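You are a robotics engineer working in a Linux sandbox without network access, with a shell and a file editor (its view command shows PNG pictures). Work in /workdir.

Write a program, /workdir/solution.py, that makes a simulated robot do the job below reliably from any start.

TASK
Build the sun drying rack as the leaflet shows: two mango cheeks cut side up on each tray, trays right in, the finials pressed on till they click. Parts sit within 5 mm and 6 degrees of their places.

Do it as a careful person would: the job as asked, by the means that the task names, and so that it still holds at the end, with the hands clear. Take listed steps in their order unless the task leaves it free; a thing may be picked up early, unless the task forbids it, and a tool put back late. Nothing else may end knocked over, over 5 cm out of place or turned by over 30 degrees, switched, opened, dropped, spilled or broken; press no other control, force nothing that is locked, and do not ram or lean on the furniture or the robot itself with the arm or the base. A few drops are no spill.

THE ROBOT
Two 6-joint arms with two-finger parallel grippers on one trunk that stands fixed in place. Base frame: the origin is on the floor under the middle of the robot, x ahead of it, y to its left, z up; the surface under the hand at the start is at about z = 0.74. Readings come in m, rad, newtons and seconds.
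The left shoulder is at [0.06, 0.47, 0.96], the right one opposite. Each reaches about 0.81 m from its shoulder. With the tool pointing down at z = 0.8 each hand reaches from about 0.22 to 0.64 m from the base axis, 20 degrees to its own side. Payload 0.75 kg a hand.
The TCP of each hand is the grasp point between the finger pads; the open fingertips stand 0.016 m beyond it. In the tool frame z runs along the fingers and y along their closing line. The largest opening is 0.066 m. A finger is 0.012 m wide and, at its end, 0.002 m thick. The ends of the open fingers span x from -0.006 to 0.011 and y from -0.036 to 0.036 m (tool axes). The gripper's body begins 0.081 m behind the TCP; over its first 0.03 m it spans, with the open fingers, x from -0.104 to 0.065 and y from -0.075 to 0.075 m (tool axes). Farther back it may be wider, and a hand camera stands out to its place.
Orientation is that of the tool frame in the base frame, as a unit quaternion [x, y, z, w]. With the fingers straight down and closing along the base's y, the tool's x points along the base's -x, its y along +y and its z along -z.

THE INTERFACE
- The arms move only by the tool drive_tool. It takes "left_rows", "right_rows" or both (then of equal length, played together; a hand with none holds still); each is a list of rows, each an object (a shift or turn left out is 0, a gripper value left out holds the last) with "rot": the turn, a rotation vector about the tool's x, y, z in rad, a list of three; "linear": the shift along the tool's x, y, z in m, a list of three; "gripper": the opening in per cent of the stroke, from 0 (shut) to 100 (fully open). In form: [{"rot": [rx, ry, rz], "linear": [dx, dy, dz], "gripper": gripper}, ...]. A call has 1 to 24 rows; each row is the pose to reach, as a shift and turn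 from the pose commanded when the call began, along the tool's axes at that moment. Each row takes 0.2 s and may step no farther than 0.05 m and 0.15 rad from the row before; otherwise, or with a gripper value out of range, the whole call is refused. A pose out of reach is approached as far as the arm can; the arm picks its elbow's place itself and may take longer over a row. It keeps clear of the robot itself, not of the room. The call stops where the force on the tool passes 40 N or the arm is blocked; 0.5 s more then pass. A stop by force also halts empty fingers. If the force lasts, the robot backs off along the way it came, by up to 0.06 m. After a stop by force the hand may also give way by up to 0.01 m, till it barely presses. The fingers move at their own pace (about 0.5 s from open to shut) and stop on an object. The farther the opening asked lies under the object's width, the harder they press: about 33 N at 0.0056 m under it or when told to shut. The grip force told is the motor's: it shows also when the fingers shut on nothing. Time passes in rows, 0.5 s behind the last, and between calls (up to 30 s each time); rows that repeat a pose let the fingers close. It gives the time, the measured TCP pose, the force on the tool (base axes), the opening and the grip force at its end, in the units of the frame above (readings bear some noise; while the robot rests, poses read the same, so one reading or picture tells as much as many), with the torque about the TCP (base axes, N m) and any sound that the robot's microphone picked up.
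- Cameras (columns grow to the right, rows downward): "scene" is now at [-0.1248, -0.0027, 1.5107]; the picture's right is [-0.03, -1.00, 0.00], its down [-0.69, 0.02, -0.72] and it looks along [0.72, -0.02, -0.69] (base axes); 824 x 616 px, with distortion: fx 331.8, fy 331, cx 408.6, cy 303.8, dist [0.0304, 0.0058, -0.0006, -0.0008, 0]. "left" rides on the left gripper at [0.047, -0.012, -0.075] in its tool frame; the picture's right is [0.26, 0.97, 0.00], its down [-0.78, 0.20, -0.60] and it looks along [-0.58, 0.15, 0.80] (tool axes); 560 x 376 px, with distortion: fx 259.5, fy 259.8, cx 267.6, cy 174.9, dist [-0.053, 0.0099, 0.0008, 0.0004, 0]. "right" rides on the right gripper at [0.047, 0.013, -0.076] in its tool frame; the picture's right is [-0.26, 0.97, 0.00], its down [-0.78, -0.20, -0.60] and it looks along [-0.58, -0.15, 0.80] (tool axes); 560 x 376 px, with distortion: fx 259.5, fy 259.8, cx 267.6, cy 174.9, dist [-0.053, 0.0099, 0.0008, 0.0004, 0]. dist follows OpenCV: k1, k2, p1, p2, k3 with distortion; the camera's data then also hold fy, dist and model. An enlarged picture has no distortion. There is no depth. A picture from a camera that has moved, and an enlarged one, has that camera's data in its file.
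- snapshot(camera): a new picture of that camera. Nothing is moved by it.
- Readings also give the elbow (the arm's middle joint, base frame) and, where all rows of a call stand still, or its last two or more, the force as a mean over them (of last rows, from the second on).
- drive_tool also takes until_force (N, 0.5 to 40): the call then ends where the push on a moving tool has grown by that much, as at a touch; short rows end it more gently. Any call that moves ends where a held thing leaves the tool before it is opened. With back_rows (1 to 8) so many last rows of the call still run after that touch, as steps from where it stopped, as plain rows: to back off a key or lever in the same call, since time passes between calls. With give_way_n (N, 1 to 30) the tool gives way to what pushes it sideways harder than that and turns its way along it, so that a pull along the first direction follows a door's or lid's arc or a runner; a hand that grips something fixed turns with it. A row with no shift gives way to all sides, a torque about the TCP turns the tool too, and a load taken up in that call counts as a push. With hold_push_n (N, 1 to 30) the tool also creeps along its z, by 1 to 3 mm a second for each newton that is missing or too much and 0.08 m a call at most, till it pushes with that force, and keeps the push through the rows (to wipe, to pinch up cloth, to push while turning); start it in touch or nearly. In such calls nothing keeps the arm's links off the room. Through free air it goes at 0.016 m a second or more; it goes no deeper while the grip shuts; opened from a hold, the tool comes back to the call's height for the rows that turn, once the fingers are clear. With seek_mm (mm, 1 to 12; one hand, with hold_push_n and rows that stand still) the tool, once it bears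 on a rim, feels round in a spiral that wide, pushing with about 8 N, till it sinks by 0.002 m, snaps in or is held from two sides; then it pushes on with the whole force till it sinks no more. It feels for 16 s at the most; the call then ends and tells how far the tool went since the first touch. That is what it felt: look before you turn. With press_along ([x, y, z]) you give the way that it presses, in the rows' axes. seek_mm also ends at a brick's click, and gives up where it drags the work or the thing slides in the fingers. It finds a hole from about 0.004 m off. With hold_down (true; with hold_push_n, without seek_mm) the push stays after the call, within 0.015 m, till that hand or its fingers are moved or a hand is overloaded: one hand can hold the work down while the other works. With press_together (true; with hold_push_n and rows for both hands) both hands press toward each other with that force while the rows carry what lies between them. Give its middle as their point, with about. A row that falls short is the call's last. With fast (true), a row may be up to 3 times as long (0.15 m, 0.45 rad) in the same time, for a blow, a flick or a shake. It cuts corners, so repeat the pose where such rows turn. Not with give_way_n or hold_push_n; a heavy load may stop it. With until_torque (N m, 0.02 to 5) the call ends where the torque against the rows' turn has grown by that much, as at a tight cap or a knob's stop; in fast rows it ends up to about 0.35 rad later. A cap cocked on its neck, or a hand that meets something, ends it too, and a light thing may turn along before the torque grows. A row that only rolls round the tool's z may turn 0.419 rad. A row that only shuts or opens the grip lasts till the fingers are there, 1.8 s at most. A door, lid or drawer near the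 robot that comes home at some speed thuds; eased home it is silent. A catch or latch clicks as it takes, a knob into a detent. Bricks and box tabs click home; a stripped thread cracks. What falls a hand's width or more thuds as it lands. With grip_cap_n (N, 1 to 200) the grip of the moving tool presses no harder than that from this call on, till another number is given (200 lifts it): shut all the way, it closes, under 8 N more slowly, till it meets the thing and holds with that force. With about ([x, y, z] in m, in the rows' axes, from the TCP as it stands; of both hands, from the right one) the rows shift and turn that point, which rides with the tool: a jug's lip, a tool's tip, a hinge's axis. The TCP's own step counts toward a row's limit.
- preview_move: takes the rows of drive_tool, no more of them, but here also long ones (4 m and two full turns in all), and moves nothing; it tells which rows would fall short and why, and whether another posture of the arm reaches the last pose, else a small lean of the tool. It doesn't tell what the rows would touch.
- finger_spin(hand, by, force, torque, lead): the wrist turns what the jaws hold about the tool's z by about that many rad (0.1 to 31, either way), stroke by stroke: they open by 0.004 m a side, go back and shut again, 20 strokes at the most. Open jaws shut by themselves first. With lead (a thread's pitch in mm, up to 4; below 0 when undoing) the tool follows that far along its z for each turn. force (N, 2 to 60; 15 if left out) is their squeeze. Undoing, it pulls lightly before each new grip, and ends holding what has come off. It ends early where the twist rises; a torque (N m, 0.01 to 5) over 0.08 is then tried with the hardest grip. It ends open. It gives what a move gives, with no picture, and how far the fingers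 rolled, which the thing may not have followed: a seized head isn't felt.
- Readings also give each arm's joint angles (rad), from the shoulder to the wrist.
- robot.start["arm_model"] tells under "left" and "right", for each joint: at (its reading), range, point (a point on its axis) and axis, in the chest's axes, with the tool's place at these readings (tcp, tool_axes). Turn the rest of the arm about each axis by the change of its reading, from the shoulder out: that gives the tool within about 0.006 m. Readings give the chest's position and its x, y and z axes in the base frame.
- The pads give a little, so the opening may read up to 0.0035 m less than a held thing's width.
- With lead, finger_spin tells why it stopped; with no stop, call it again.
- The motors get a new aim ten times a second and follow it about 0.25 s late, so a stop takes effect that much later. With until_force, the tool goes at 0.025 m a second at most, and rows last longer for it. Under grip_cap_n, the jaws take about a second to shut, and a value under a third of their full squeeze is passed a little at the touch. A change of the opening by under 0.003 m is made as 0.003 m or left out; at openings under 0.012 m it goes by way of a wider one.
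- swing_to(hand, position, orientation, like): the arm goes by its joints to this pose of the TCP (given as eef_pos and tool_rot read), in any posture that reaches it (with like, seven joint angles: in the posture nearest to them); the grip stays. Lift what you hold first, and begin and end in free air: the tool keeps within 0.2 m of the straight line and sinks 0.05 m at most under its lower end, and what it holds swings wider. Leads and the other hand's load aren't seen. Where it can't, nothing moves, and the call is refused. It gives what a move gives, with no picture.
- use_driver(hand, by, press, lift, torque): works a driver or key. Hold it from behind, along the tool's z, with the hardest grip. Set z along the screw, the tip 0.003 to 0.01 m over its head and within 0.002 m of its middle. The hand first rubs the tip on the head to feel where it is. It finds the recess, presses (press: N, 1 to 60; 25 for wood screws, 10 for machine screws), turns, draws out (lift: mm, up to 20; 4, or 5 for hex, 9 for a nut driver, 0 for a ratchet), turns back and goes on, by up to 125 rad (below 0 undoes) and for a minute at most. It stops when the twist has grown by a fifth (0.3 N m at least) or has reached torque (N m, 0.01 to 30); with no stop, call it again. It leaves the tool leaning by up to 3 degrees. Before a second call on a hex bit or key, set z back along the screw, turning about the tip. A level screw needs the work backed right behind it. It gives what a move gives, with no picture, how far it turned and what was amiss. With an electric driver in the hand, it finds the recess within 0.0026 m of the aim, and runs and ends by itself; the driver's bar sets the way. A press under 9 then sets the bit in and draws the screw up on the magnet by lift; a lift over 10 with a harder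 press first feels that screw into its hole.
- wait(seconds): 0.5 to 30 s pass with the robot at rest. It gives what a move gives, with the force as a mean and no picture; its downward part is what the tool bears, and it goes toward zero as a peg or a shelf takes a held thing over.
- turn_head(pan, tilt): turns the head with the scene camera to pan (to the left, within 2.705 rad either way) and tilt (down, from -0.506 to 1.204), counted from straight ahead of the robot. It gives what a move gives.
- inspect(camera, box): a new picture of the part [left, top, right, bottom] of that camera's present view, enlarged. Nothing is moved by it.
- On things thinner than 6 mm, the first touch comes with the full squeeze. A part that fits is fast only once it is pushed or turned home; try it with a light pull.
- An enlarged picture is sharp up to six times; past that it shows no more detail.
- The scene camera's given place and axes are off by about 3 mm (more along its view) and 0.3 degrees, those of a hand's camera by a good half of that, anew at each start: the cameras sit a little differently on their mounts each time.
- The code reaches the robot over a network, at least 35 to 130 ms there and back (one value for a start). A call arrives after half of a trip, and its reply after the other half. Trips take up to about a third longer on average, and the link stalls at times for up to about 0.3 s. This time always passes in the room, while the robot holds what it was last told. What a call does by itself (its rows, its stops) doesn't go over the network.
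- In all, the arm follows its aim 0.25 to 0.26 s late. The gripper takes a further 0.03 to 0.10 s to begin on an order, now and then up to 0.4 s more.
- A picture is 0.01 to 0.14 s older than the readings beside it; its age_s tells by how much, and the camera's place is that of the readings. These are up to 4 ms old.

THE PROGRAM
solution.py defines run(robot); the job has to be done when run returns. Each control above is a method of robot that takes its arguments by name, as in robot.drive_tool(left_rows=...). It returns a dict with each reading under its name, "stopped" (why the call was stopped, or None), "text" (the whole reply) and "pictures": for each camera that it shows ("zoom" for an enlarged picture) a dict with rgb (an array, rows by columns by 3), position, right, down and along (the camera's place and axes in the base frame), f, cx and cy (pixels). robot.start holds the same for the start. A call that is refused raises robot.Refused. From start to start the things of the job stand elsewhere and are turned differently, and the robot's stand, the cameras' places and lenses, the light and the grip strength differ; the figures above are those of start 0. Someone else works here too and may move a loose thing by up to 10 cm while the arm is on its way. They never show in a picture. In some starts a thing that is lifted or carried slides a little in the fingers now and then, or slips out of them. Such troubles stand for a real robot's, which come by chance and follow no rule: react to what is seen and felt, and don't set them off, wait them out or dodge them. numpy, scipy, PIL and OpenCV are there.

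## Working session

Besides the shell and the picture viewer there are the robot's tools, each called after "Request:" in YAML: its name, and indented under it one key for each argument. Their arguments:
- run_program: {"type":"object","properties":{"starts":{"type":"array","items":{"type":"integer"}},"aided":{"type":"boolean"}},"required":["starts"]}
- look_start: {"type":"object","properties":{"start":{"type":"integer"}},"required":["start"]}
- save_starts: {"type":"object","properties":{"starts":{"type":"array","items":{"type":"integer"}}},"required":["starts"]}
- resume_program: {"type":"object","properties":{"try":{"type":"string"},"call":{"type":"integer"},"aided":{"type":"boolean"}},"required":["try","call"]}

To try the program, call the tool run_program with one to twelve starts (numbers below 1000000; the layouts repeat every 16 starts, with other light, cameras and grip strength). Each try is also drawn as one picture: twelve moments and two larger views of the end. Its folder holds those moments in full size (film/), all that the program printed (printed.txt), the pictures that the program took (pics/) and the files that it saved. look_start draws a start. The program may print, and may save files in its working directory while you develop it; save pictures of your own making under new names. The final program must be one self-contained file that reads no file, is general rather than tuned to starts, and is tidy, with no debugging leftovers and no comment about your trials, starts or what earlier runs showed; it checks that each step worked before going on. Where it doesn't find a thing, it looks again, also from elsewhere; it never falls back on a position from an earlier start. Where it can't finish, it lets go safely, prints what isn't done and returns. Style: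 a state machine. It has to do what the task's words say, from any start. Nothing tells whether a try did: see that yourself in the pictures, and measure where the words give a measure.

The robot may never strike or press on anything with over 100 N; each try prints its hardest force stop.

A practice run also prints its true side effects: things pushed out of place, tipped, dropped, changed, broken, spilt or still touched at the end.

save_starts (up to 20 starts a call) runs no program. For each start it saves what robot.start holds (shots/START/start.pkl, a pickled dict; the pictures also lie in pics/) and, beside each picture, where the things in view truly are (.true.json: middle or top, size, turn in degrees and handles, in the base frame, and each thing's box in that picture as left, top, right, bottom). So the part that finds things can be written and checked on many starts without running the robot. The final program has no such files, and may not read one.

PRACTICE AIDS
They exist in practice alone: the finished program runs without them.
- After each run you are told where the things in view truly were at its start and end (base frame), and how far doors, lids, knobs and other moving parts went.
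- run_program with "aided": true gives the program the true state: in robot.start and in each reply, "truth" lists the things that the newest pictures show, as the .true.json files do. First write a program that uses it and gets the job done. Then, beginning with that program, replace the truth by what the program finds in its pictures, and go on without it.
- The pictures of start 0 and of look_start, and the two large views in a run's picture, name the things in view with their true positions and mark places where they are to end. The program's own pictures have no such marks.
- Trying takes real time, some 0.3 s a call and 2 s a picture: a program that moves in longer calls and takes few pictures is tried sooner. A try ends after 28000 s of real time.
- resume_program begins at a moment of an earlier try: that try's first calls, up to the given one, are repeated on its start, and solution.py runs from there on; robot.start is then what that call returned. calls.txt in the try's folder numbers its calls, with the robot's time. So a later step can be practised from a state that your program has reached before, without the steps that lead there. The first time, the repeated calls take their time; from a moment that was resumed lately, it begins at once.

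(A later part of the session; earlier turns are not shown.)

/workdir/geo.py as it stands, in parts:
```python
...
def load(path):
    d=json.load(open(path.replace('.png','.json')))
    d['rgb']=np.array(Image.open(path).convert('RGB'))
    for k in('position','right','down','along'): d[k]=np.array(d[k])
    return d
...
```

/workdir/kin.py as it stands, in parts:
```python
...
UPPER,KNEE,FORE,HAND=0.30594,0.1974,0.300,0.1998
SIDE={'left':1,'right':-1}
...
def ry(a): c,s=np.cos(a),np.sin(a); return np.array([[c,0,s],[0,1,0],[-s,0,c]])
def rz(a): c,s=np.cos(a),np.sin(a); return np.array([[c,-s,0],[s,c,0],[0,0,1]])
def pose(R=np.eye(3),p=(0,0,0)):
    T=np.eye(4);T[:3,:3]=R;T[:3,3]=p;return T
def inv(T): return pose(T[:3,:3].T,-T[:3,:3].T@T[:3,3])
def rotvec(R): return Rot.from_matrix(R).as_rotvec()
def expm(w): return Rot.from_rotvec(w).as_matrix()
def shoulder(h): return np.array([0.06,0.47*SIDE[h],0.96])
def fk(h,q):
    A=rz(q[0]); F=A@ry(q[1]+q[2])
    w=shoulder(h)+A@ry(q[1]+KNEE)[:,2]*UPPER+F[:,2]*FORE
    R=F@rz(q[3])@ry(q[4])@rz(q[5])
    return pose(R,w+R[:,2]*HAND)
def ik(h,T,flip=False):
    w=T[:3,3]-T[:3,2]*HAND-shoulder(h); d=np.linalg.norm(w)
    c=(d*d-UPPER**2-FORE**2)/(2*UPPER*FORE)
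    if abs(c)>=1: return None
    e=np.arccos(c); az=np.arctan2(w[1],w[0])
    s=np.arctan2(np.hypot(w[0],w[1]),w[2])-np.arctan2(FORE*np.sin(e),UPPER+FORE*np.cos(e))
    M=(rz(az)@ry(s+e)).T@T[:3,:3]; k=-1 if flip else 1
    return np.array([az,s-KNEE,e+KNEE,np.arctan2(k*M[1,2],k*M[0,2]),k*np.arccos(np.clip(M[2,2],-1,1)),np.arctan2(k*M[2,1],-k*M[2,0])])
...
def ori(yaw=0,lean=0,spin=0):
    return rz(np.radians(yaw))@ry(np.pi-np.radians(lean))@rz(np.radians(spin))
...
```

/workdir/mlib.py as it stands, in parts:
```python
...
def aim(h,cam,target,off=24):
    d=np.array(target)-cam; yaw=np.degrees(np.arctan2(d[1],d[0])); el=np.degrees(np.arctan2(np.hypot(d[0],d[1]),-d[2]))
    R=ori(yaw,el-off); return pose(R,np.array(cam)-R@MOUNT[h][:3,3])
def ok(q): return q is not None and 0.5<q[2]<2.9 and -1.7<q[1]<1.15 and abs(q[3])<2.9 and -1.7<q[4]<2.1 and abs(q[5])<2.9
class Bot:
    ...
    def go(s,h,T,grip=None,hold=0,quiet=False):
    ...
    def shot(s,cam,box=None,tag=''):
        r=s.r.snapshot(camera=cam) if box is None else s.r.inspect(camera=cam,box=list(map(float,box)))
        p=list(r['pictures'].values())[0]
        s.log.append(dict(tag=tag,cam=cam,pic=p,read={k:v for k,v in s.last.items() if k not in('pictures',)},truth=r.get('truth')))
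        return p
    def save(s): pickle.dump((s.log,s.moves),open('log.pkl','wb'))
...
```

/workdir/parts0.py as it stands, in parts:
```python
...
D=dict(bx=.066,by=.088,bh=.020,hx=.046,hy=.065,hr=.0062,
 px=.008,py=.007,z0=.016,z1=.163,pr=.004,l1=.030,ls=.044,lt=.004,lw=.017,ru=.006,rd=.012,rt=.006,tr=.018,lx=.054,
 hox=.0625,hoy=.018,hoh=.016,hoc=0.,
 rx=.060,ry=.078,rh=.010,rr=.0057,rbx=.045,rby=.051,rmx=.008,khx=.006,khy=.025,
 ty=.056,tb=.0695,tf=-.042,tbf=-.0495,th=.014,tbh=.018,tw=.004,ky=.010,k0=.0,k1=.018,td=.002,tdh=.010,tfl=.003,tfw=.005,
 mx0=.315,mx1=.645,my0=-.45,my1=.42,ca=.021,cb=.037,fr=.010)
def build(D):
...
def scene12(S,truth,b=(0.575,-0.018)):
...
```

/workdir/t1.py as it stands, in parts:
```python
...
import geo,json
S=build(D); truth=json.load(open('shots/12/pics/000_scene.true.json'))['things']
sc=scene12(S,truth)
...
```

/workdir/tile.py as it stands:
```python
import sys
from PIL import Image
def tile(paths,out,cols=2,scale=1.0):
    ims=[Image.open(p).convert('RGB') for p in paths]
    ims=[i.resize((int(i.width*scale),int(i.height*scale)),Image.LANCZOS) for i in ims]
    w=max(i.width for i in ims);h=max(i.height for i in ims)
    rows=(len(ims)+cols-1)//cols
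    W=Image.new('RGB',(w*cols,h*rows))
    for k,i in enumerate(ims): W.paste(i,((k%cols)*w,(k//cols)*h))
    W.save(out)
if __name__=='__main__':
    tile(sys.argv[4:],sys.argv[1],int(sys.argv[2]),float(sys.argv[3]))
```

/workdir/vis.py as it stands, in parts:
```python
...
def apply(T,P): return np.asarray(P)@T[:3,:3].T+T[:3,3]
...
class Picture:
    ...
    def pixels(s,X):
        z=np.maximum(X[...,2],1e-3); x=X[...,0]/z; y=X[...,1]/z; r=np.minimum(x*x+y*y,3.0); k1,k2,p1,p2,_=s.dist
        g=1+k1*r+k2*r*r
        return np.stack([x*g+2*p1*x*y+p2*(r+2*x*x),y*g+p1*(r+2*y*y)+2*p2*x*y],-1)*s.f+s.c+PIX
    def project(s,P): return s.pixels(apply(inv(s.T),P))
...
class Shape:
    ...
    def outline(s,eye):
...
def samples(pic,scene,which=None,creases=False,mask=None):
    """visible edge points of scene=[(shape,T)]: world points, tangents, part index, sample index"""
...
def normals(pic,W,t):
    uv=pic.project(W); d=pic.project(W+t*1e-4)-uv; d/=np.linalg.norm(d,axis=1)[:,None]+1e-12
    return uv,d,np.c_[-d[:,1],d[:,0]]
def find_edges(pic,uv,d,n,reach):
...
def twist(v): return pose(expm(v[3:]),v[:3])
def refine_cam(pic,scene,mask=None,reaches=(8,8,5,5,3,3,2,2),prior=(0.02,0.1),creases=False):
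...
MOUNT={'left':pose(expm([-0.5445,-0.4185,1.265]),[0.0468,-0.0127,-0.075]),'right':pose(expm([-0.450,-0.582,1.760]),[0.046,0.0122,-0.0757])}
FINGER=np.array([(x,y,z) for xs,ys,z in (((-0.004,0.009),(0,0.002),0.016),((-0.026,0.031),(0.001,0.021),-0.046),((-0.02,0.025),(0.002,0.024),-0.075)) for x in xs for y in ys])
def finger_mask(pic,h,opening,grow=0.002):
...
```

View /workdir/pics/a.png

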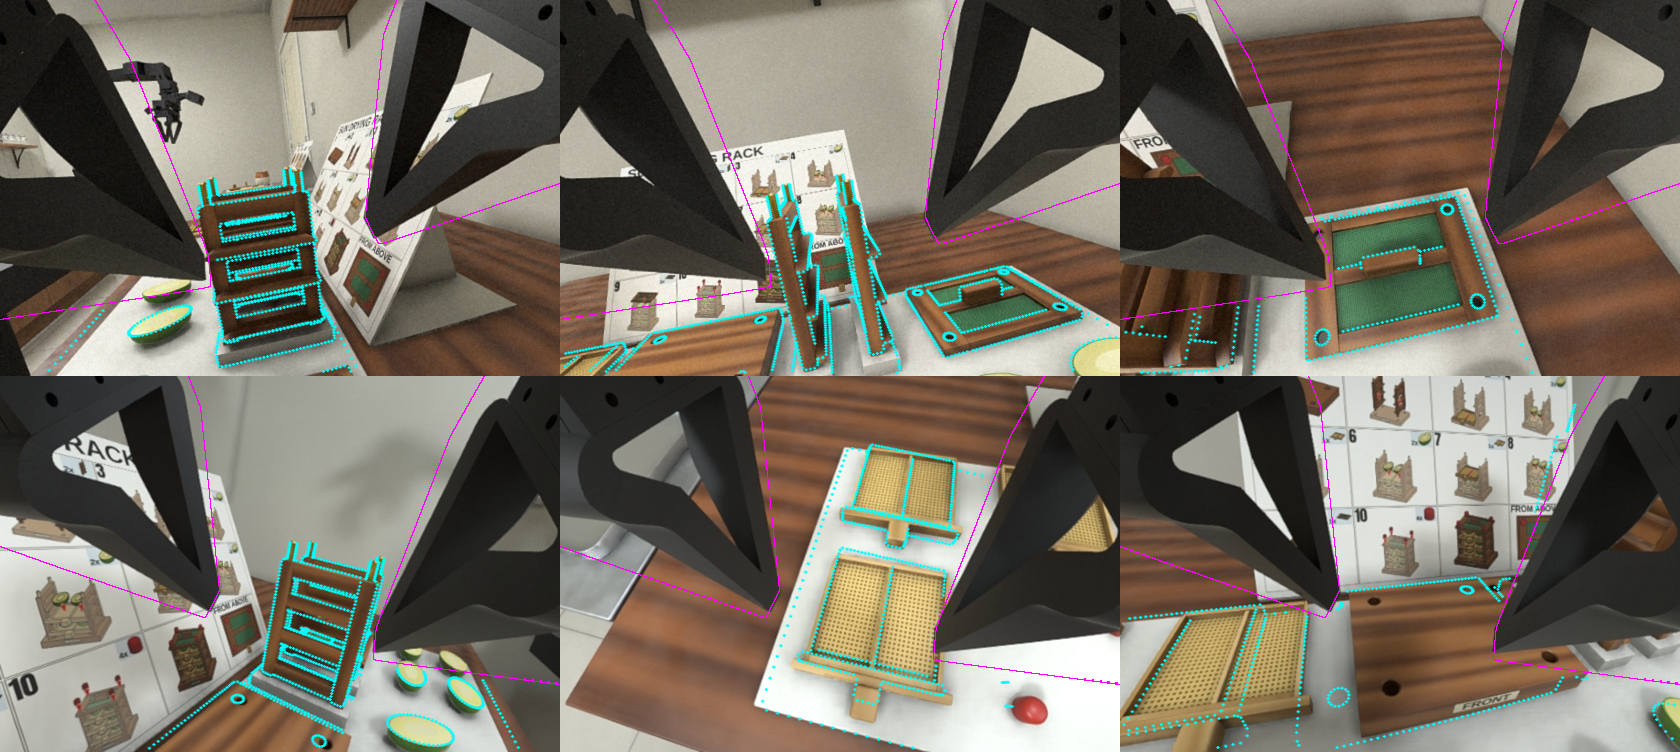

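```bash
cd /workdir; sed -i 's/mx0=.315,mx1=.645,my0=-.45,my1=.42/mx0=.329,mx1=.644,my0=-.456,my1=.420/; s/hox=.0625,hoy=.018,hoh=.016,hoc=0./hox=.060,hoy=.017,hoh=.016,hoc=-.001/' parts0.py; sed -i 's/((-0.004,0.009),(0,0.002),0.016),((-0.026,0.031),(0.001,0.021),-0.046),((-0.02,0.025),(0.002,0.024),-0.075)/((-0.004,0.008),(0,0.002),0.016),((-0.024,0.027),(0.003,0.021),-0.046),((-0.02,0.025),(0.005,0.024),-0.075)/' vis.py
cat > t2.py <<'E'
from parts0 import *
import pickle,json,time,geo
S=build(D); truth=json.load(open('shots/12/pics/000_scene.true.json'))['things']
sc=[s for s in scene12(S,truth)]
L,M=pickle.load(open('runs/004_start12/log.pkl','rb'))
rng=np.random.default_rng(0); G=[]
E0={'left':twist(np.r_[.004,0,-.003,np.radians([3,0,1.8])]),'right':twist(np.r_[.002,0,-.002,np.radians([0,0,-2.7])])}
for l,lz in zip(L[::2],L[1::2]):
    if l['tag']=='cheekS': continue
    p=Picture(l['pic']); h=l['cam']; m=finger_mask(p,h,.066); best=None
    T0=p.given@inv(MOUNT[h])@E0[h]@MOUNT[h]
    for k in range(20):
        p.T=(T0 if k<12 else best[1])@twist(np.r_[rng.normal(0,.003,3),rng.normal(0,.015 if k<12 else .008,3)]*(k>0))
        s=refine_cam(p,sc,m,reaches=(8,8,6,4,3,2),prior=(.003,.02))
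        if best is None or s[0]>best[0][0]: best=(s,p.T.copy())
    p.T=best[1]; E=inv(p.given@inv(MOUNT[h]))@p.T@inv(MOUNT[h])
    print(l['tag'],best[0],(E[:3,3]*1e3).round(1),np.degrees(rotvec(E[:3,:3])).round(1))
    z=Picture(lz['pic']); z.T=p.T.copy()
    G.append((l['tag'],[(p,m),(z,finger_mask(z,h,.066))]))
ps=[Picture(geo.load(f'runs/002_start12/pics/{n}_zoom.png')) for n in('009','010','011')]
for p in ps: p.T=pose(expm(np.radians([.03,0,-.45]))@p.T[:3,:3],p.T[:3,3]+[.006,-.003,.001])
G.append(('scene',[(p,None) for p in ps]))
pickle.dump(G,open('views1.pkl','wb'))
E
python3 t2.py
cat > t3.py <<'E'
from parts0 import *
import pickle,json
truth=json.load(open('shots/12/pics/000_scene.true.json'))['things']
G=pickle.load(open('views1.pkl','rb'))
keys=[k for k in D if k not in('z0','tfl')]; D0=dict(D)
def pts(S,sc,pic,pi,idx):
    W=np.zeros((len(pi),3))
    for i,(sh,T) in enumerate(sc):
        m=pi==i
        if m.any(): W[m]=apply(T,sh.outline(apply(inv(T),pic.T[:3,3]))[0][idx[m]])
    return W
def remap(sh,sh2):
    # same samples on changed dimensions: shift by edge id
    d={}
    for k,i in enumerate(map(tuple,sh2.id)): d.setdefault(i,[]).append(k)
    o=type('x',(),{})(); import copy; o=copy.copy(sh); o.P=sh.P.copy(); o.r=sh.r.copy(); c={}
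    for k,i in enumerate(map(tuple,sh.id)):
        j=c.get(i,0); c[i]=j+1
        if i in d:
            kk=d[i][min(j,len(d[i])-1)]; dp=sh2.P[kk]-sh.P[k]
            if sh.kind[k]==0: dp-=sh.t[k]*(dp@sh.t[k])
            if np.abs(dp).max()<3e-5: o.P[k]+=dp; o.r[k]=sh2.r[kk]
    return o
for it,rch in enumerate((6,6,5,4,3,3,2.5,2)):
    S=build(D); sc=scene12(S,truth); SD=[]
    for k in keys:
        S2=build({**D,k:D[k]+1e-5}); SD.append(scene12({n:remap(S[n],S2[n]) for n in S},truth))
    N=len(keys)+6*len(G); H=np.zeros((N,N)); b=np.zeros(N); tot=[]
    for gi,(tag,ps) in enumerate(G):
        for pic,m in ps:
            W,t,pi,idx=samples(pic,sc,mask=m,creases=True)
            cr=np.array([0]*len(pi),bool)
            for i,(sh,T) in enumerate(sc): cr[pi==i]=sh.outline(apply(inv(T),pic.T[:3,3]))[2][idx[pi==i]]
            uv,d,n=normals(pic,W,t); e,g=find_edges(pic,uv,d,n,rch); X=apply(inv(pic.T),W)
            J=np.zeros((len(e),N))
            for a,v in enumerate(np.eye(6)*1e-5): J[:,len(keys)+6*gi+a]=-((pic.pixels(apply(inv(twist(v)),X))-uv)*n).sum(1)/-1e-5
            for a,s2 in enumerate(SD): J[:,a]=((pic.project(pts(None,s2,pic,pi,idx))-uv)*n).sum(1)/1e-5
            w=np.minimum(g/.12,1)/(1+(e/(.35*rch))**2)*np.where(cr,.3,1)
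            H+=J.T@(J*w[:,None]); b+=J.T@(w*e); tot.append((np.minimum(g/.12,1)*np.exp(-.5*(e/.7)**2))[~cr].mean())
    H+=np.diag(np.r_[np.full(len(keys),.0005**-2),np.tile(np.repeat([.005**-2,.02**-2],3),len(G))])
    x=np.linalg.solve(H,b)*1.3
    for a,k in enumerate(keys): D[k]+=x[a]
    for gi,(tag,ps) in enumerate(G):
        for pic,m in ps: pic.T=pic.T@twist(x[len(keys)+6*gi:][:6])
    print(it,np.mean(tot))
print({k:round(float(D[k])*1e3,1) for k in D})
pickle.dump((G,D),open('views2.pkl','wb'))
E
time python3 t3.py
```

```text
ladR (0.4772922050853803, 810) [ 4.6  1.4 -2. ] [ 0.8 -0.4 -2.8]
ladRF (0.46740355882992507, 867) [ 0.3 -2.4 -1.8] [ 0.5 -0.2 -3.1]
ladF (0.5637560169678044, 1087) [ 3.7  2.7 -2.6] [-0.3  0.2 -2.4]
roofT (0.5616926671296772, 343) [ 3.8 -3.7  0.5] [-1.8 -1.  -3. ]
roofF (0.5323793999679297, 342) [ 2.  -1.6 -1.5] [-0.9 -0.6 -2.3]
cheekF (0.7174271399019608, 342) [ 2.7  1.1 -0.9] [-0.4 -0.5 -2.5]
ladL (0.5094378667453008, 912) [ 6.6  1.2 -5.8] [2.7 1.6 2.1]
trayT (0.4652143788205005, 495) [  7.6   3.4 -20.8] [-0.1  4.1  2.1]
trayF (0.31068171163411085, 433) [ -3.3 -17.7   5.3] [ 1.7 -2.9  3. ]
trayS (0.30841893380118995, 1469) [  2.6  17.4 -18.7] [ 5.3 -0.9  1.2]
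fin (0.5866374337694293, 957) [ 4.3  0.3 -5.3] [3.3 0.2 1.7]
base (0.3842103895962556, 381) [-6.1 -5.3  7.9] [-1.4  3.8  2.2]
0 0.3896954091652299
1 0.44725069239292053
2 0.47824877603791655
3 0.5003633904068219
4 0.5320560237097793
5 0.5433392187172613
6 0.5525481991979304
7 0.5600891522733025
{'bx': 66.8, 'by': 89.0, 'bh': 19.1, 'hx': 46.0, 'hy': 64.8, 'hr': 5.9, 'px': 7.8, 'py': 6.9, 'z0': 16.0, 'z1': 163.2, 'pr': 3.6, 'l1': 29.2, 'ls': 43.6, 'lt': 4.4, 'lw': 16.7, 'ru': 8.3, 'rd': 9.5, 'rt': 6.8, 'tr': 17.7, 'lx': 53.3, 'hox': 61.9, 'hoy': 17.8, 'hoh': 15.9, 'hoc': -2.0, 'rx': 59.6, 'ry': 77.9, 'rh': 9.2, 'rr': 4.7, 'rbx': 45.9, 'rby': 52.1, 'rmx': 7.3, 'khx': 6.4, 'khy': 23.8, 'ty': 55.6, 'tb': 68.7, 'tf': -42.3, 'tbf': -50.2, 'th': 12.0, 'tbh': 14.4, 'tw': 3.9, 'ky': 10.4, 'k0': 1.3, 'k1': 15.6, 'td': 2.2, 'tdh': 9.5, 'tfl': 3.0, 'tfw': 7.0, 'mx0': 330.6, 'mx1': 645.0, 'my0': -456.1, 'my1': 421.4, 'ca': 20.6, 'cb': 36.1, 'fr': 9.9}
real	1m2.137s
user	1m18.369s
sys	0m0.241s
```

```bash
cd /workdir
python3 tile.py pics/a.png 4 0.75 $(for i in 1 2 3 5 6 7 8 10 11 13 14 15; do echo shots/$i/pics/000_left.png; done) $(for i in 3 6 9 14; do echo shots/$i/pics/000_right.png; done)
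```

```text
(no output)
```

View /workdir/pics/a.png

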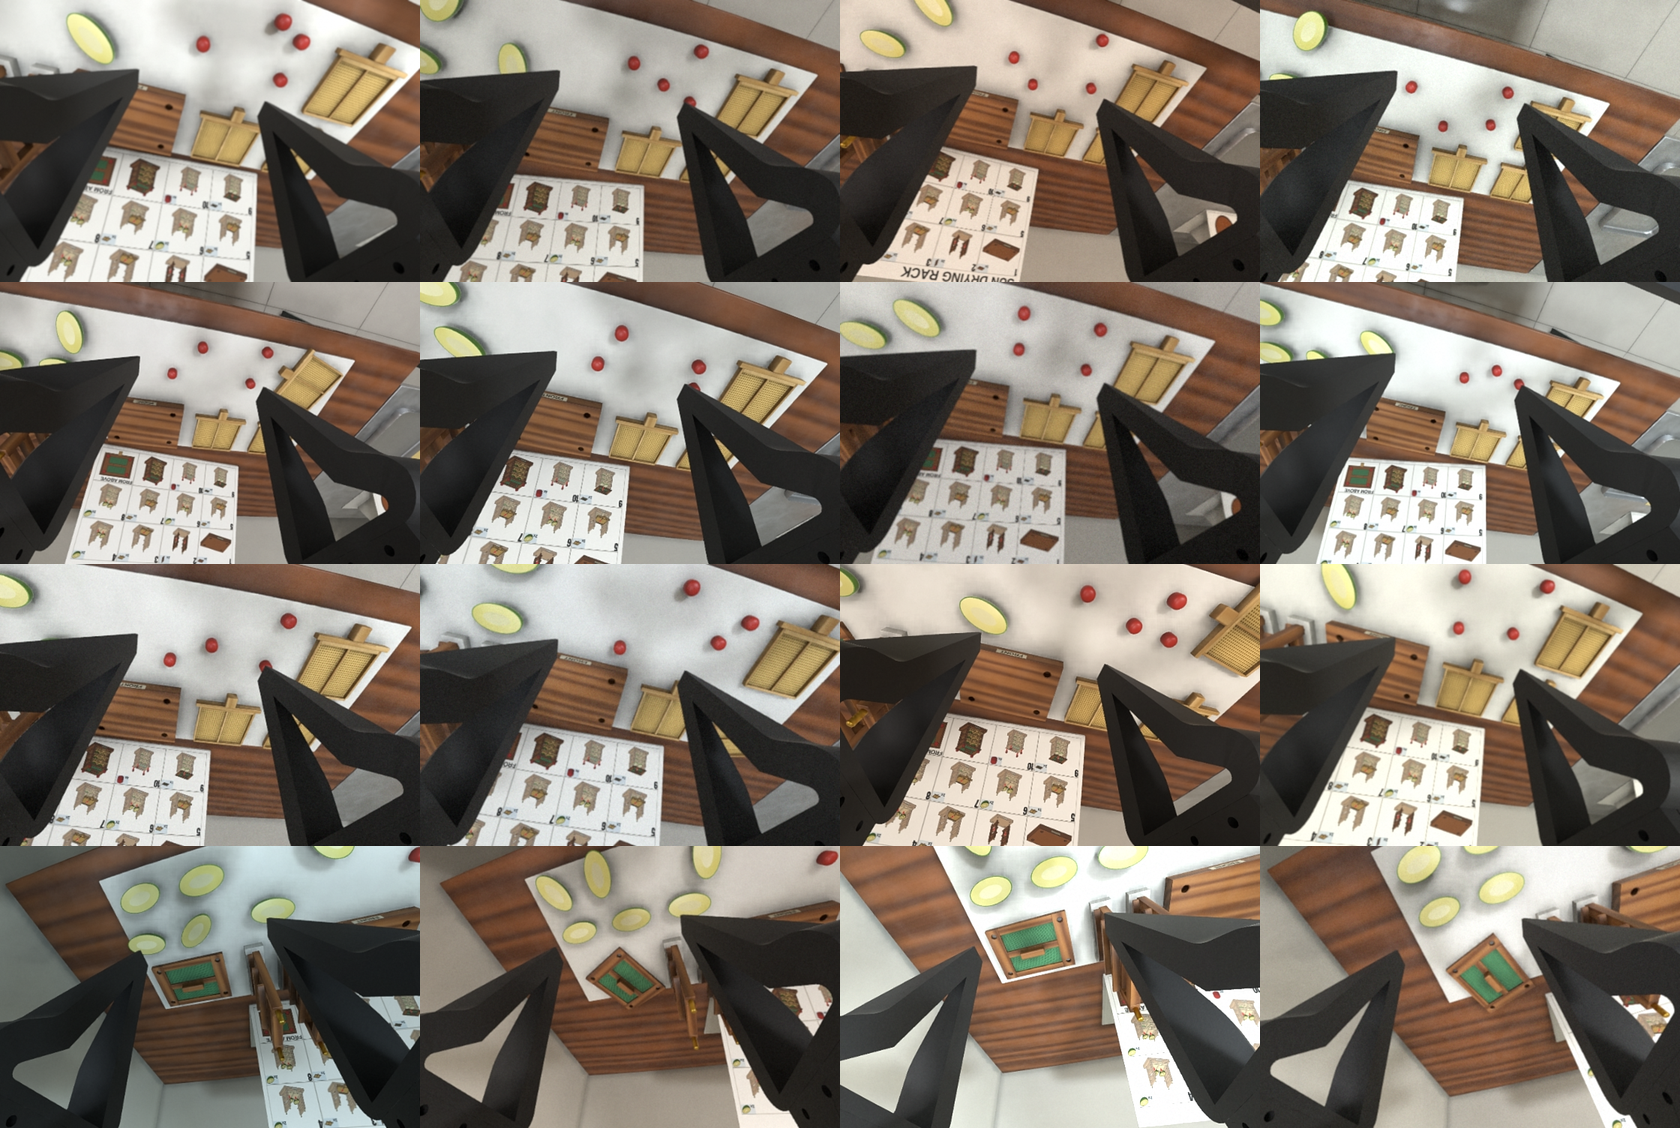

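```bash
cd /workdir; cat > coll.py <<'E'
def hand_balls(opening):
    B=[]
    for s in(-1,1):
        o=opening/2
        B+=[(0.002,s*(o+.001),0.013,.004),(0.002,s*(o+.002),0.002,.007)]
        for z,w,t in((-.012,.006,.005),(-.028,.012,.008),(-.046,.018,.011),(-.066,.014,.013)):
            B+=[(0.002+k*w,s*(o+t),z,max(t,.007)) for k in(-1,1)]
    B+=[(x,y,-.098,.02) for x in(-.008,.008) for y in np.linspace(-.058,.058,5)]
    B+=[(.052,0,-.08,.02),(-.05,0,-.125,.018),(-.087,0,-.116,.032),(0,0,-.14,.035),(0,0,-.2,.05)]
    return np.array(B)
def balls(h,q,opening=.066):
    T=fk(h,q); B=hand_balls(opening); w=T[:3,3]-T[:3,2]*HAND
    e=shoulder(h)+rz(q[0])@ry(q[1]+KNEE)[:,2]*UPPER
    arm=[(*(w+(e-w)*t),.04) for t in np.linspace(.15,1,6)]
    return np.r_[np.c_[B[:,:3]@T[:3,:3].T+T[:3,3],B[:,3]],arm]
def gap(B,boxes):
    d=np.maximum(boxes[None,:,0::2]-B[:,None,:3],B[:,None,:3]-boxes[None,:,1::2])
    return (np.linalg.norm(np.maximum(d,0),axis=2)+np.minimum(d.max(2),0)-B[:,3:]).min()
E
cat kin.py mlib.py coll.py > solution.py; cat >> solution.py <<'E'
def run(robot):
    b=Bot(robot); rng=np.random.default_rng(int(robot.start['pictures']['scene']['f']*10))
    s=sorted([t['centre'] for t in robot.start['truth'] if t['name']=='ladder side'],key=lambda c:-c[1])[0]
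    bx,by=s[0],s[1]+.139
    box=np.array([(0,1,-1,1,0,.78),(bx-.06,bx+.06,by-.22,by-.12,0,.94),(bx+.08,1,-.3,.3,0,1.1),(-1,.2,-1,1,0,.88),(-1,1,-2,-.6,0,2)])
    for h in('right','left'):
        b.go(h,pose(ori(-30*SIDE[h]),[0.30,0.42*SIDE[h],1.08]))
    for h in('right','left'):
        n=0; g=100
        while n<20:
            tg=np.array([bx+rng.uniform(-.2,0),by+SIDE[h]*rng.uniform(-.1,.25),.76])
            az=rng.uniform(-80,40)*SIDE[h]; el=rng.uniform(10,70); d=rng.uniform(.2,.36)
            v=ori(az,el)[:,2]; T=aim(h,tg-v*d,tg,off=18); T=T@pose(rz(rng.uniform(-1,1)*(.5 if n%3 else 1.4)))
            q=ik(h,T); q0=ik(h,b.cmd[h])
            if not ok(q) or abs(q[4])<.2 or min(gap(balls(h,q0+(q-q0)*t),box) for t in np.linspace(0,1,12))<.025: continue
            if n%5==4: g=100-g
            b.go(h,T,grip=g,hold=4); b.shot(h,tag=str(n)); n+=1
        b.go(h,pose(ori(-30*SIDE[h]),[0.30,0.42*SIDE[h],1.08]),grip=100)
    b.save()
E
```

```text
(no output)
```

Request:
run_program:
  starts: [12,3,8]
  aided: true

```text
start 12: the program ran to its end; ended at 144 s after 86 calls; force stops 0; side effects: none; picture: runs/005_start12/film.png
truly, at the start (base frame, m): ladder side middle [0.575, -0.157, 0.842], turned -90.0 degrees; ladder side middle [0.575, -0.222, 0.842], turned -90.0 degrees; cane tray middle [0.573, 0.168, 0.757], turned -90.0 degrees; mango cheek middle [0.419, -0.067, 0.759], turned -78.0 degrees; mango cheek middle [0.438, -0.16, 0.759], turned -63.0 degrees; cane tray middle [0.573, 0.333, 0.757], turned -90.0 degrees; mango cheek middle [0.372, -0.287, 0.759], turned 5.0 degrees; mango cheek middle [0.447, -0.287, 0.759], turned 0.0 degrees; cane tray middle [0.411, 0.333, 0.757], turned -90.0 degrees; mango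 cheek middle [0.372, -0.392, 0.759], turned 10.0 degrees; mango cheek middle [0.447, -0.392, 0.759], turned 5.0 degrees; net roof middle [0.575, -0.359, 0.763], turned -90.0 degrees; red finial middle [0.375, 0.208, 0.758], turned -90.0 degrees; red finial middle [0.455, 0.237, 0.758], turned -58.0 degrees; red finial middle [0.381, 0.083, 0.758], turned 162.0 degrees; red finial middle [0.462, 0.123, 0.758], turned 39.0 degrees
truly, at the end (base frame, m): ladder side middle [0.575, -0.157, 0.842], turned -90.0 degrees; ladder side middle [0.575, -0.222, 0.842], turned -90.0 degrees; cane tray middle [0.573, 0.168, 0.757], turned -90.0 degrees; mango cheek middle [0.419, -0.067, 0.759], turned -78.0 degrees; mango cheek middle [0.438, -0.16, 0.759], turned -63.0 degrees; cane tray middle [0.573, 0.333, 0.757], turned -90.0 degrees; mango cheek middle [0.372, -0.287, 0.759], turned 5.0 degrees; mango cheek middle [0.447, -0.287, 0.759], turned 0.0 degrees; cane tray middle [0.411, 0.333, 0.757], turned -90.0 degrees; mango cheek middle [0.372, -0.392, 0.759], turned 10.0 degrees; mango cheek middle [0.447, -0.392, 0.759], turned 5.0 degrees; net roof middle [0.575, -0.359, 0.763], turned -90.0 degrees; red finial middle [0.375, 0.208, 0.758], turned -90.0 degrees; red finial middle [0.455, 0.237, 0.758], turned -58.0 degrees; red finial middle [0.381, 0.083, 0.758], turned 162.0 degrees; red finial middle [0.462, 0.123, 0.758], turned 39.0 degrees
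9  0.929] err [-1.1 -0.5  2.4] dq [ 4. -6.  5. -7. -2.  8.] 
r t 48.0 [ 0.459 -0.135  0.919] err [ -0.8   1.2 -14.1] dq [  3.  34. -11.  -1.   4.   2.] 
r t 51.4 [0.235 0.031 0.961] err [ 0.3 -1.6  1.4] dq [ 1. -8. 10. -1. -4. -5.] 
r t 54.6 [ 0.417 -0.251  0.941] err [-0.1  1.7 -6.3] dq [  2.  21. -10.   4.   8.   1.] 
r t 57.4 [ 0.429 -0.09   0.961] err [ 0.1 -2.   2.4] dq [-5. -7.  5.  4.  1. -3.] 
r t 60.4 [ 0.471 -0.133  0.986] err [ -0.3   2.  -15.2] dq [  2.  37. -14.   3.  10.   5.] 
r t 62.6 [ 0.383 -0.116  0.873] err [ -0.4  -1.9 -12.4] dq [-3. 31. -8.  4.  4. -4.] 
r t 66.4 [ 0.343 -0.007  0.9  ] err [ 0.6 -1.3  1.8] dq [-3. -7.  6.  1. -3. -6.] 
r t 70.0 [ 0.3  -0.42  1.08] err [ 3.5  0.3 -0.7] dq [ -4.  16. -11.   3.   1.   0.] 
l t 73.0 [0.436 0.238 1.01 ] err [-1.6  2.1  2.8] dq [  5. -10.   5.  -8.   3.   2.] 
l t 75.8 [0.546 0.116 0.877] err [-2.5 -1.4  2.7] dq [-3. -5.  1. -2.  7. 10.] 
l t 78.0 [0.452 0.202 0.926] err [  1.6  -0.4 -12.5] dq [  5.  33. -10.  -7.  -1.  12.] 
l t 80.2 [0.384 0.135 0.885] err [-0.9  0.6 -9.2] dq [ 2. 25. -9. -5.  7.  2.] 
l t 84.0 [0.339 0.139 0.997] err [  0.3   0.9 -11.7] dq [ 1. 24.  8. -1. -5.  6.] 
l t 86.2 [0.312 0.248 0.936] err [-0.2 -2.5 -1.9] dq [ -2.  14. -11.  -9.   5.  -1.] 
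l t 89.0 [0.432 0.055 0.938] err [-0.8  0.7  4.9] dq [ 1. -9.  1. -6.  3. -5.] 
l t 91.0 [0.333 0.053 0.938] err [ 0.6 -0.3 -9.9] dq [ -0.  29. -14.   1.  12.   2.] 
l t 94.4 [0.451 0.173 0.893] err [-1.4 -1.1  4.5] dq [ -3. -11.   5.  -3.  -4.   7.] 
l t 97.6 [0.428 0.071 0.909] err [-0.1 -0.5  3.9] dq [ 0. -5. -5. -4.  3. -1.] 
l t 100.2 [0.49  0.177 0.925] err [-1.8 -1.1 -0.7] dq [-4.  2.  2. -3. -0. -6.] 
l t 104.2 [0.386 0.06  0.856] err [  0.3   2.8 -11.6] dq [ 4. 26. -6. -6. -0. 11.] 
l t 108.0 [0.333 0.115 0.945] err [ 2.1 -1.3 -7.5] dq [ 3. 23. -7.  2. -2. -4.] 
l t 110.6 [0.448 0.073 0.918] err [-1.8  0.7  3.3] dq [-2. -4. -3.  5. 12.  1.] 
l t 113.0 [ 0.355 -0.007  0.958] err [0.5 0.8 4.2] dq [ 3. -9.  4. -3. -3. 10.] 
l t 117.6 [0.423 0.055 0.926] err [-1.1 -0.3  4.7] dq [-3. -5. -7.  2.  9. -5.] 
l t 120.8 [0.334 0.    0.978] err [  0.1  -0.9 -15.5] dq [  0.  35. -10.  -2.   5.   5.] 
l t 128.2 [0.391 0.128 0.872] err [-1.8 -1.9 -7.2] dq [-5. 21. -7. -5.  0. -2.] 
l t 132.4 [0.499 0.161 0.955] err [-2.8  0.   4. ] dq [ -0. -14.  11.  -8.  -2.   8.] 
l t 136.4 [0.323 0.211 0.887] err [ 1.1 -0.7 -2.2] dq [ 2. 13. -6.  3.  2. -6.] 
l t 143.8 [0.3  0.42 1.08] err [ 0.1  0.6 -5.9] dq [ 18.  13.   8. -19.  -3.  24.]

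start 3: the program ran to its end; ended at 150 s after 84 calls; force stops 0; side effects: none; picture: runs/005_start3/film.png
truly, at the start (base frame, m): ladder side middle [0.525, -0.207, 0.842], turned -90.0 degrees; ladder side middle [0.525, -0.272, 0.842], turned -90.0 degrees; cane tray middle [0.523, 0.118, 0.757], turned -90.0 degrees; mango cheek middle [0.313, -0.145, 0.759], turned 142.0 degrees; mango cheek middle [0.397, -0.232, 0.759], turned -5.0 degrees; cane tray middle [0.523, 0.283, 0.757], turned -90.0 degrees; mango cheek middle [0.322, -0.337, 0.759], turned 5.0 degrees; mango cheek middle [0.402, -0.368, 0.759], turned 39.0 degrees; cane tray middle [0.361, 0.283, 0.757], turned -90.0 degrees; mango cheek middle [0.322, -0.442, 0.759], turned 10.0 degrees; mango cheek middle [0.404, -0.466, 0.759], turned -9.0 degrees; net roof middle [0.525, -0.409, 0.763], turned -90.0 degrees; red finial middle [0.294, 0.138, 0.758], turned -64.0 degrees; red finial middle [0.385, 0.158, 0.758], turned -90.0 degrees; red finial middle [0.366, -0.006, 0.758], turned -99.0 degrees; red finial middle [0.409, 0.041, 0.758], turned 80.0 degrees
truly, at the end (base frame, m): ladder side middle [0.525, -0.207, 0.842], turned -90.0 degrees; ladder side middle [0.525, -0.272, 0.842], turned -90.0 degrees; cane tray middle [0.523, 0.118, 0.757], turned -90.0 degrees; mango cheek middle [0.313, -0.145, 0.759], turned 142.0 degrees; mango cheek middle [0.397, -0.232, 0.759], turned -5.0 degrees; cane tray middle [0.523, 0.283, 0.757], turned -90.0 degrees; mango cheek middle [0.322, -0.337, 0.759], turned 5.0 degrees; mango cheek middle [0.402, -0.368, 0.759], turned 39.0 degrees; cane tray middle [0.361, 0.283, 0.757], turned -90.0 degrees; mango cheek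 middle [0.322, -0.442, 0.759], turned 10.0 degrees; mango cheek middle [0.404, -0.466, 0.759], turned -9.0 degrees; net roof middle [0.525, -0.409, 0.763], turned -90.0 degrees; red finial middle [0.294, 0.138, 0.758], turned -64.0 degrees; red finial middle [0.385, 0.158, 0.758], turned -90.0 degrees; red finial middle [0.366, -0.006, 0.758], turned -99.0 degrees; red finial middle [0.409, 0.041, 0.758], turned 80.0 degrees
-2.  2. -3.  3.  5.] 
r t 53.1 [ 0.303 -0.092  0.878] err [  1.5  -2.8 -10.6] dq [ -5.  27.  -6.   1.   6. -10.] 
r t 55.5 [ 0.361 -0.155  0.883] err [ 1.  -1.3 -8.3] dq [ -3.  25. -11.  15.  10. -25.] 
r t 58.6 [ 0.413 -0.136  1.   ] err [-2.4 -0.4  0.7] dq [ 5. -4.  6. -7. -0.  5.] 
r t 62.0 [ 0.371 -0.035  0.878] err [ 0.2 -0.3  1.7] dq [-1. -1. -1.  4.  2. -5.] 
r t 64.4 [ 0.333 -0.009  0.938] err [ -1.9  -2.1 -17.5] dq [ 4. 28.  8. -7. -3.  3.] 
r t 66.9 [ 0.283 -0.082  0.887] err [  0.9  -2.3 -10.5] dq [-3. 29. -7.  3.  5. -7.] 
r t 69.9 [ 0.341 -0.31   0.91 ] err [-2.1 -0.3 -2.4] dq [ 4.  7. -0.  5.  6.  1.] 
r t 72.1 [ 0.3  -0.42  1.08] err [ 0.3  0.2 -6.4] dq [ 1. 15. 10. -2. -3.  2.] 
l t 76.5 [ 0.371 -0.03   0.852] err [-1.   1.9  5.7] dq [  1. -14.   6.   8.   8. -13.] 
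l t 80.9 [ 0.399 -0.07   0.859] err [1.3 1.1 4.4] dq [ 2. -8.  4. -2. -1.  0.] 
l t 84.5 [0.479 0.166 0.936] err [ -0.7  -1.5 -11.5] dq [  1.  27.  -3. -15.  -0.   6.] 
l t 86.8 [0.364 0.157 0.928] err [ 1.3  0.8 -4.6] dq [  9.  16.  -9. -17.  10.  12.] 
l t 90.4 [ 0.337 -0.089  0.851] err [0.8 2.6 4.8] dq [  4. -17.  16.  -3.  -6.   6.] 
l t 94.4 [0.401 0.187 0.851] err [-2.  -2.9 -6. ] dq [ -4.  22.  -9. -14.  10.   3.] 
l t 97.2 [0.405 0.085 0.859] err [-1.   2.4  3.7] dq [  3. -11.   6. -12.   7.   8.] 
l t 100.8 [0.478 0.188 0.933] err [-3.  -0.5  3.6] dq [ -0. -14.  11. -11.  -5.   5.] 
l t 103.7 [ 0.301 -0.015  0.91 ] err [-1.5  2.7  5.5] dq [ -0. -18.  15.  -1.   0.   0.] 
l t 106.5 [0.316 0.206 0.869] err [-1.  -1.9 -4.3] dq [ -2.  17.  -9. -16.   3.  12.] 
l t 109.8 [0.433 0.086 0.845] err [-3.6 -1.2  4.2] dq [ -4. -11.   4.  -9.   8.   4.] 
l t 113.8 [0.252 0.168 0.972] err [ 1.3 -2.  -3.4] dq [ 2. 16. -6. -3. -4.  1.] 
l t 116.8 [0.241 0.23  0.949] err [ 0.4 -0.  -0.5] dq [ 2. 10. -8. -4.  6.  1.] 
l t 120.8 [ 0.41  -0.014  0.905] err [-1.4  0.9  4.9] dq [ -1. -12.   8.   1.  -2.  -2.] 
l t 125.5 [0.326 0.228 0.854] err [-1.7 -2.2 -1.5] dq [-4. 12. -4. -1.  9. -6.] 
l t 129.7 [0.393 0.252 0.916] err [-3.6  2.6 -8.7] dq [  9.  15.  11. -22.   1.  23.] 
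l t 132.4 [0.382 0.046 0.887] err [-1.1  1.1  5.6] dq [  2. -12.   4.  -7.   5.   5.] 
l t 137.8 [0.387 0.258 0.832] err [-2.8 -3.7 -4.8] dq [-7. 23. -7. -5. 13.  1.] 
l t 142.4 [0.345 0.122 0.996] err [0.2 1.9 4.1] dq [  7. -11.   3.  -6.  -1.   7.] 
l t 146.0 [0.382 0.277 0.9  ] err [-1.3 -1.3 -3.9] dq [  4.  19.  -3. -14.  14.  15.] 
l t 150.2 [0.3  0.42 1.08] err [-0.1 -0.2 -6.6] dq [ 20.  13.  11. -26.  -5.  28.]

start 8: the program ran to its end; ended at 140 s after 85 calls; force stops 0; side effects: none; picture: runs/005_start8/film.png
truly, at the start (base frame, m): ladder side middle [0.575, -0.157, 0.842], turned -90.0 degrees; ladder side middle [0.575, -0.222, 0.842], turned -90.0 degrees; cane tray middle [0.572, 0.168, 0.757], turned -90.0 degrees; mango cheek middle [0.402, -0.086, 0.759], turned 153.0 degrees; mango cheek middle [0.447, -0.182, 0.759], turned -5.0 degrees; cane tray middle [0.572, 0.333, 0.757], turned -90.0 degrees; mango cheek middle [0.349, -0.278, 0.759], turned 151.0 degrees; mango cheek middle [0.447, -0.287, 0.759], turned 0.0 degrees; cane tray middle [0.41, 0.333, 0.757], turned -90.0 degrees; mango cheek middle [0.372, -0.392, 0.759], turned 10.0 degrees; mango cheek middle [0.447, -0.392, 0.759], turned 5.0 degrees; net roof middle [0.575, -0.359, 0.763], turned -90.0 degrees; red finial middle [0.36, 0.205, 0.758], turned 95.0 degrees; red finial middle [0.435, 0.208, 0.758], turned -90.0 degrees; red finial middle [0.363, 0.077, 0.758], turned -64.0 degrees; red finial middle [0.423, 0.078, 0.758], turned -134.0 degrees
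truly, at the end (base frame, m): ladder side middle [0.575, -0.157, 0.842], turned -90.0 degrees; ladder side middle [0.575, -0.222, 0.842], turned -90.0 degrees; cane tray middle [0.572, 0.168, 0.757], turned -90.0 degrees; mango cheek middle [0.402, -0.086, 0.759], turned 153.0 degrees; mango cheek middle [0.447, -0.182, 0.759], turned -5.0 degrees; cane tray middle [0.572, 0.333, 0.757], turned -90.0 degrees; mango cheek middle [0.349, -0.278, 0.759], turned 151.0 degrees; mango cheek middle [0.447, -0.287, 0.759], turned 0.0 degrees; cane tray middle [0.41, 0.333, 0.757], turned -90.0 degrees; mango cheek middle [0.372, -0.392, 0.759], turned 10.0 degrees; mango cheek middle [0.447, -0.392, 0.759], turned 5.0 degrees; net roof middle [0.575, -0.359, 0.763], turned -90.0 degrees; red finial middle [0.435, 0.208, 0.758], turned -90.0 degrees
.89 ] err [-1.5 -0.7  2.5] dq [ -5. -10.   5.  11.  -2. -13.] 
r t 51.6 [ 0.236 -0.11   0.964] err [ 1.4  2.  -5.4] dq [-0. 21. -6. -5. -2.  1.] 
r t 55.5 [ 0.369 -0.229  0.918] err [-0.7  1.7 -3.8] dq [  4.  15.  -7. -11.   5.  11.] 
r t 59.3 [ 0.379 -0.276  1.023] err [-2.3  0.   2. ] dq [  1. -13.   9.   4.  -5.   1.] 
r t 61.5 [ 0.288 -0.186  0.979] err [ 1.5  0.5 -5. ] dq [ -4.  22. -10.   3.   7.  -4.] 
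r t 63.9 [ 0.443 -0.118  0.932] err [-2.1 -0.7  2.9] dq [  0. -11.   9.   3.  -2.   3.] 
r t 66.1 [ 0.322 -0.196  0.906] err [-0.3 -0.6 -6.2] dq [ 0. 22. -9.  4.  8.  0.] 
r t 69.3 [ 0.425 -0.139  0.957] err [-1.   0.2  2.2] dq [ 1. -5.  1.  2.  1. -4.] 
r t 71.7 [ 0.3  -0.42  1.08] err [ 3.5  3.3 -1.5] dq [ -1.  13.  -6.  14. -10.   2.] 
l t 74.7 [0.524 0.24  1.009] err [-1.1  1.5  2.6] dq [ 5. -6.  1. -8.  5. -0.] 
l t 78.5 [0.47  0.371 0.859] err [-1.5 -4.3 -7.3] dq [ -4.  31.  -9. -10.  15.   3.] 
l t 81.7 [0.352 0.158 0.968] err [-0.6  1.6 -9.5] dq [ 2. 19.  5. -4. -1.  3.] 
l t 84.9 [0.49  0.132 0.889] err [-3.5 -0.1  2.3] dq [-1. -7.  3. -6. 11.  6.] 
l t 87.5 [ 0.37  -0.001  0.915] err [0.7 1.7 4. ] dq [  1. -12.   9.   1.  -6.  -1.] 
l t 90.2 [0.514 0.161 0.935] err [ -0.6  -1.2 -15. ] dq [ -0.  35. -11.  -9.   5.   4.] 
l t 94.2 [0.421 0.018 0.914] err [0.9 0.1 6.5] dq [ 2. -7. -8. -1.  6.  4.] 
l t 97.0 [0.323 0.153 0.987] err [ 1.3 -1.1 -5.2] dq [ 2. 17. -7. -1. -1.  1.] 
l t 99.0 [0.333 0.18  0.898] err [-0.1 -2.7  7.1] dq [ -4. -12.  -9.  -2.   5.   3.] 
l t 101.6 [0.398 0.015 0.878] err [1.4 0.9 3.5] dq [ 3. -3. -7.  1.  8.  3.] 
l t 103.8 [0.422 0.065 0.894] err [ -2.    0.5 -10.3] dq [-2. 21. -2.  2.  3.  3.] 
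l t 107.5 [0.402 0.274 0.899] err [-0.6 -2.6 -2.7] dq [ -2.  16. -10.   0.  13.  -5.] 
l t 109.8 [0.312 0.321 0.874] err [ 1.1 -1.7  0.8] dq [  2.   6.  -7.  17.  10. -18.] 
l t 115.0 [ 0.337 -0.03   0.852] err [0.7 0.6 3. ] dq [ 1. -4. -1. -5.  3. 11.] 
l t 117.6 [0.371 0.179 0.887] err [-0.1 -3.1 -5.7] dq [-7. 20. -8.  7. -2. -4.] 
l t 120.0 [0.379 0.013 0.918] err [1.5 2.4 3.5] dq [ 3. -7.  1. -2.  4.  4.] 
l t 123.4 [0.398 0.15  0.934] err [ 0.8 -2.  -9. ] dq [ -2.  27. -12.  -1.   2.   1.] 
l t 127.1 [0.374 0.349 0.88 ] err [-1.4 -2.4 -1.9] dq [-0. 13. -3. -9. 13.  8.] 
l t 133.6 [0.442 0.22  0.942] err [-1.1  1.   2.7] dq [  4. -12.   9.  -8.  -7.   9.] 
l t 137.1 [0.469 0.098 0.926] err [-2.   1.7  3.2] dq [  2. -12.   8.  -6.   1.   2.] 
l t 139.8 [0.3  0.42 1.08] err [ 3.3 -1.3 -1.1] dq [  6.  11.  -6. -10.  -6.   3.]
```

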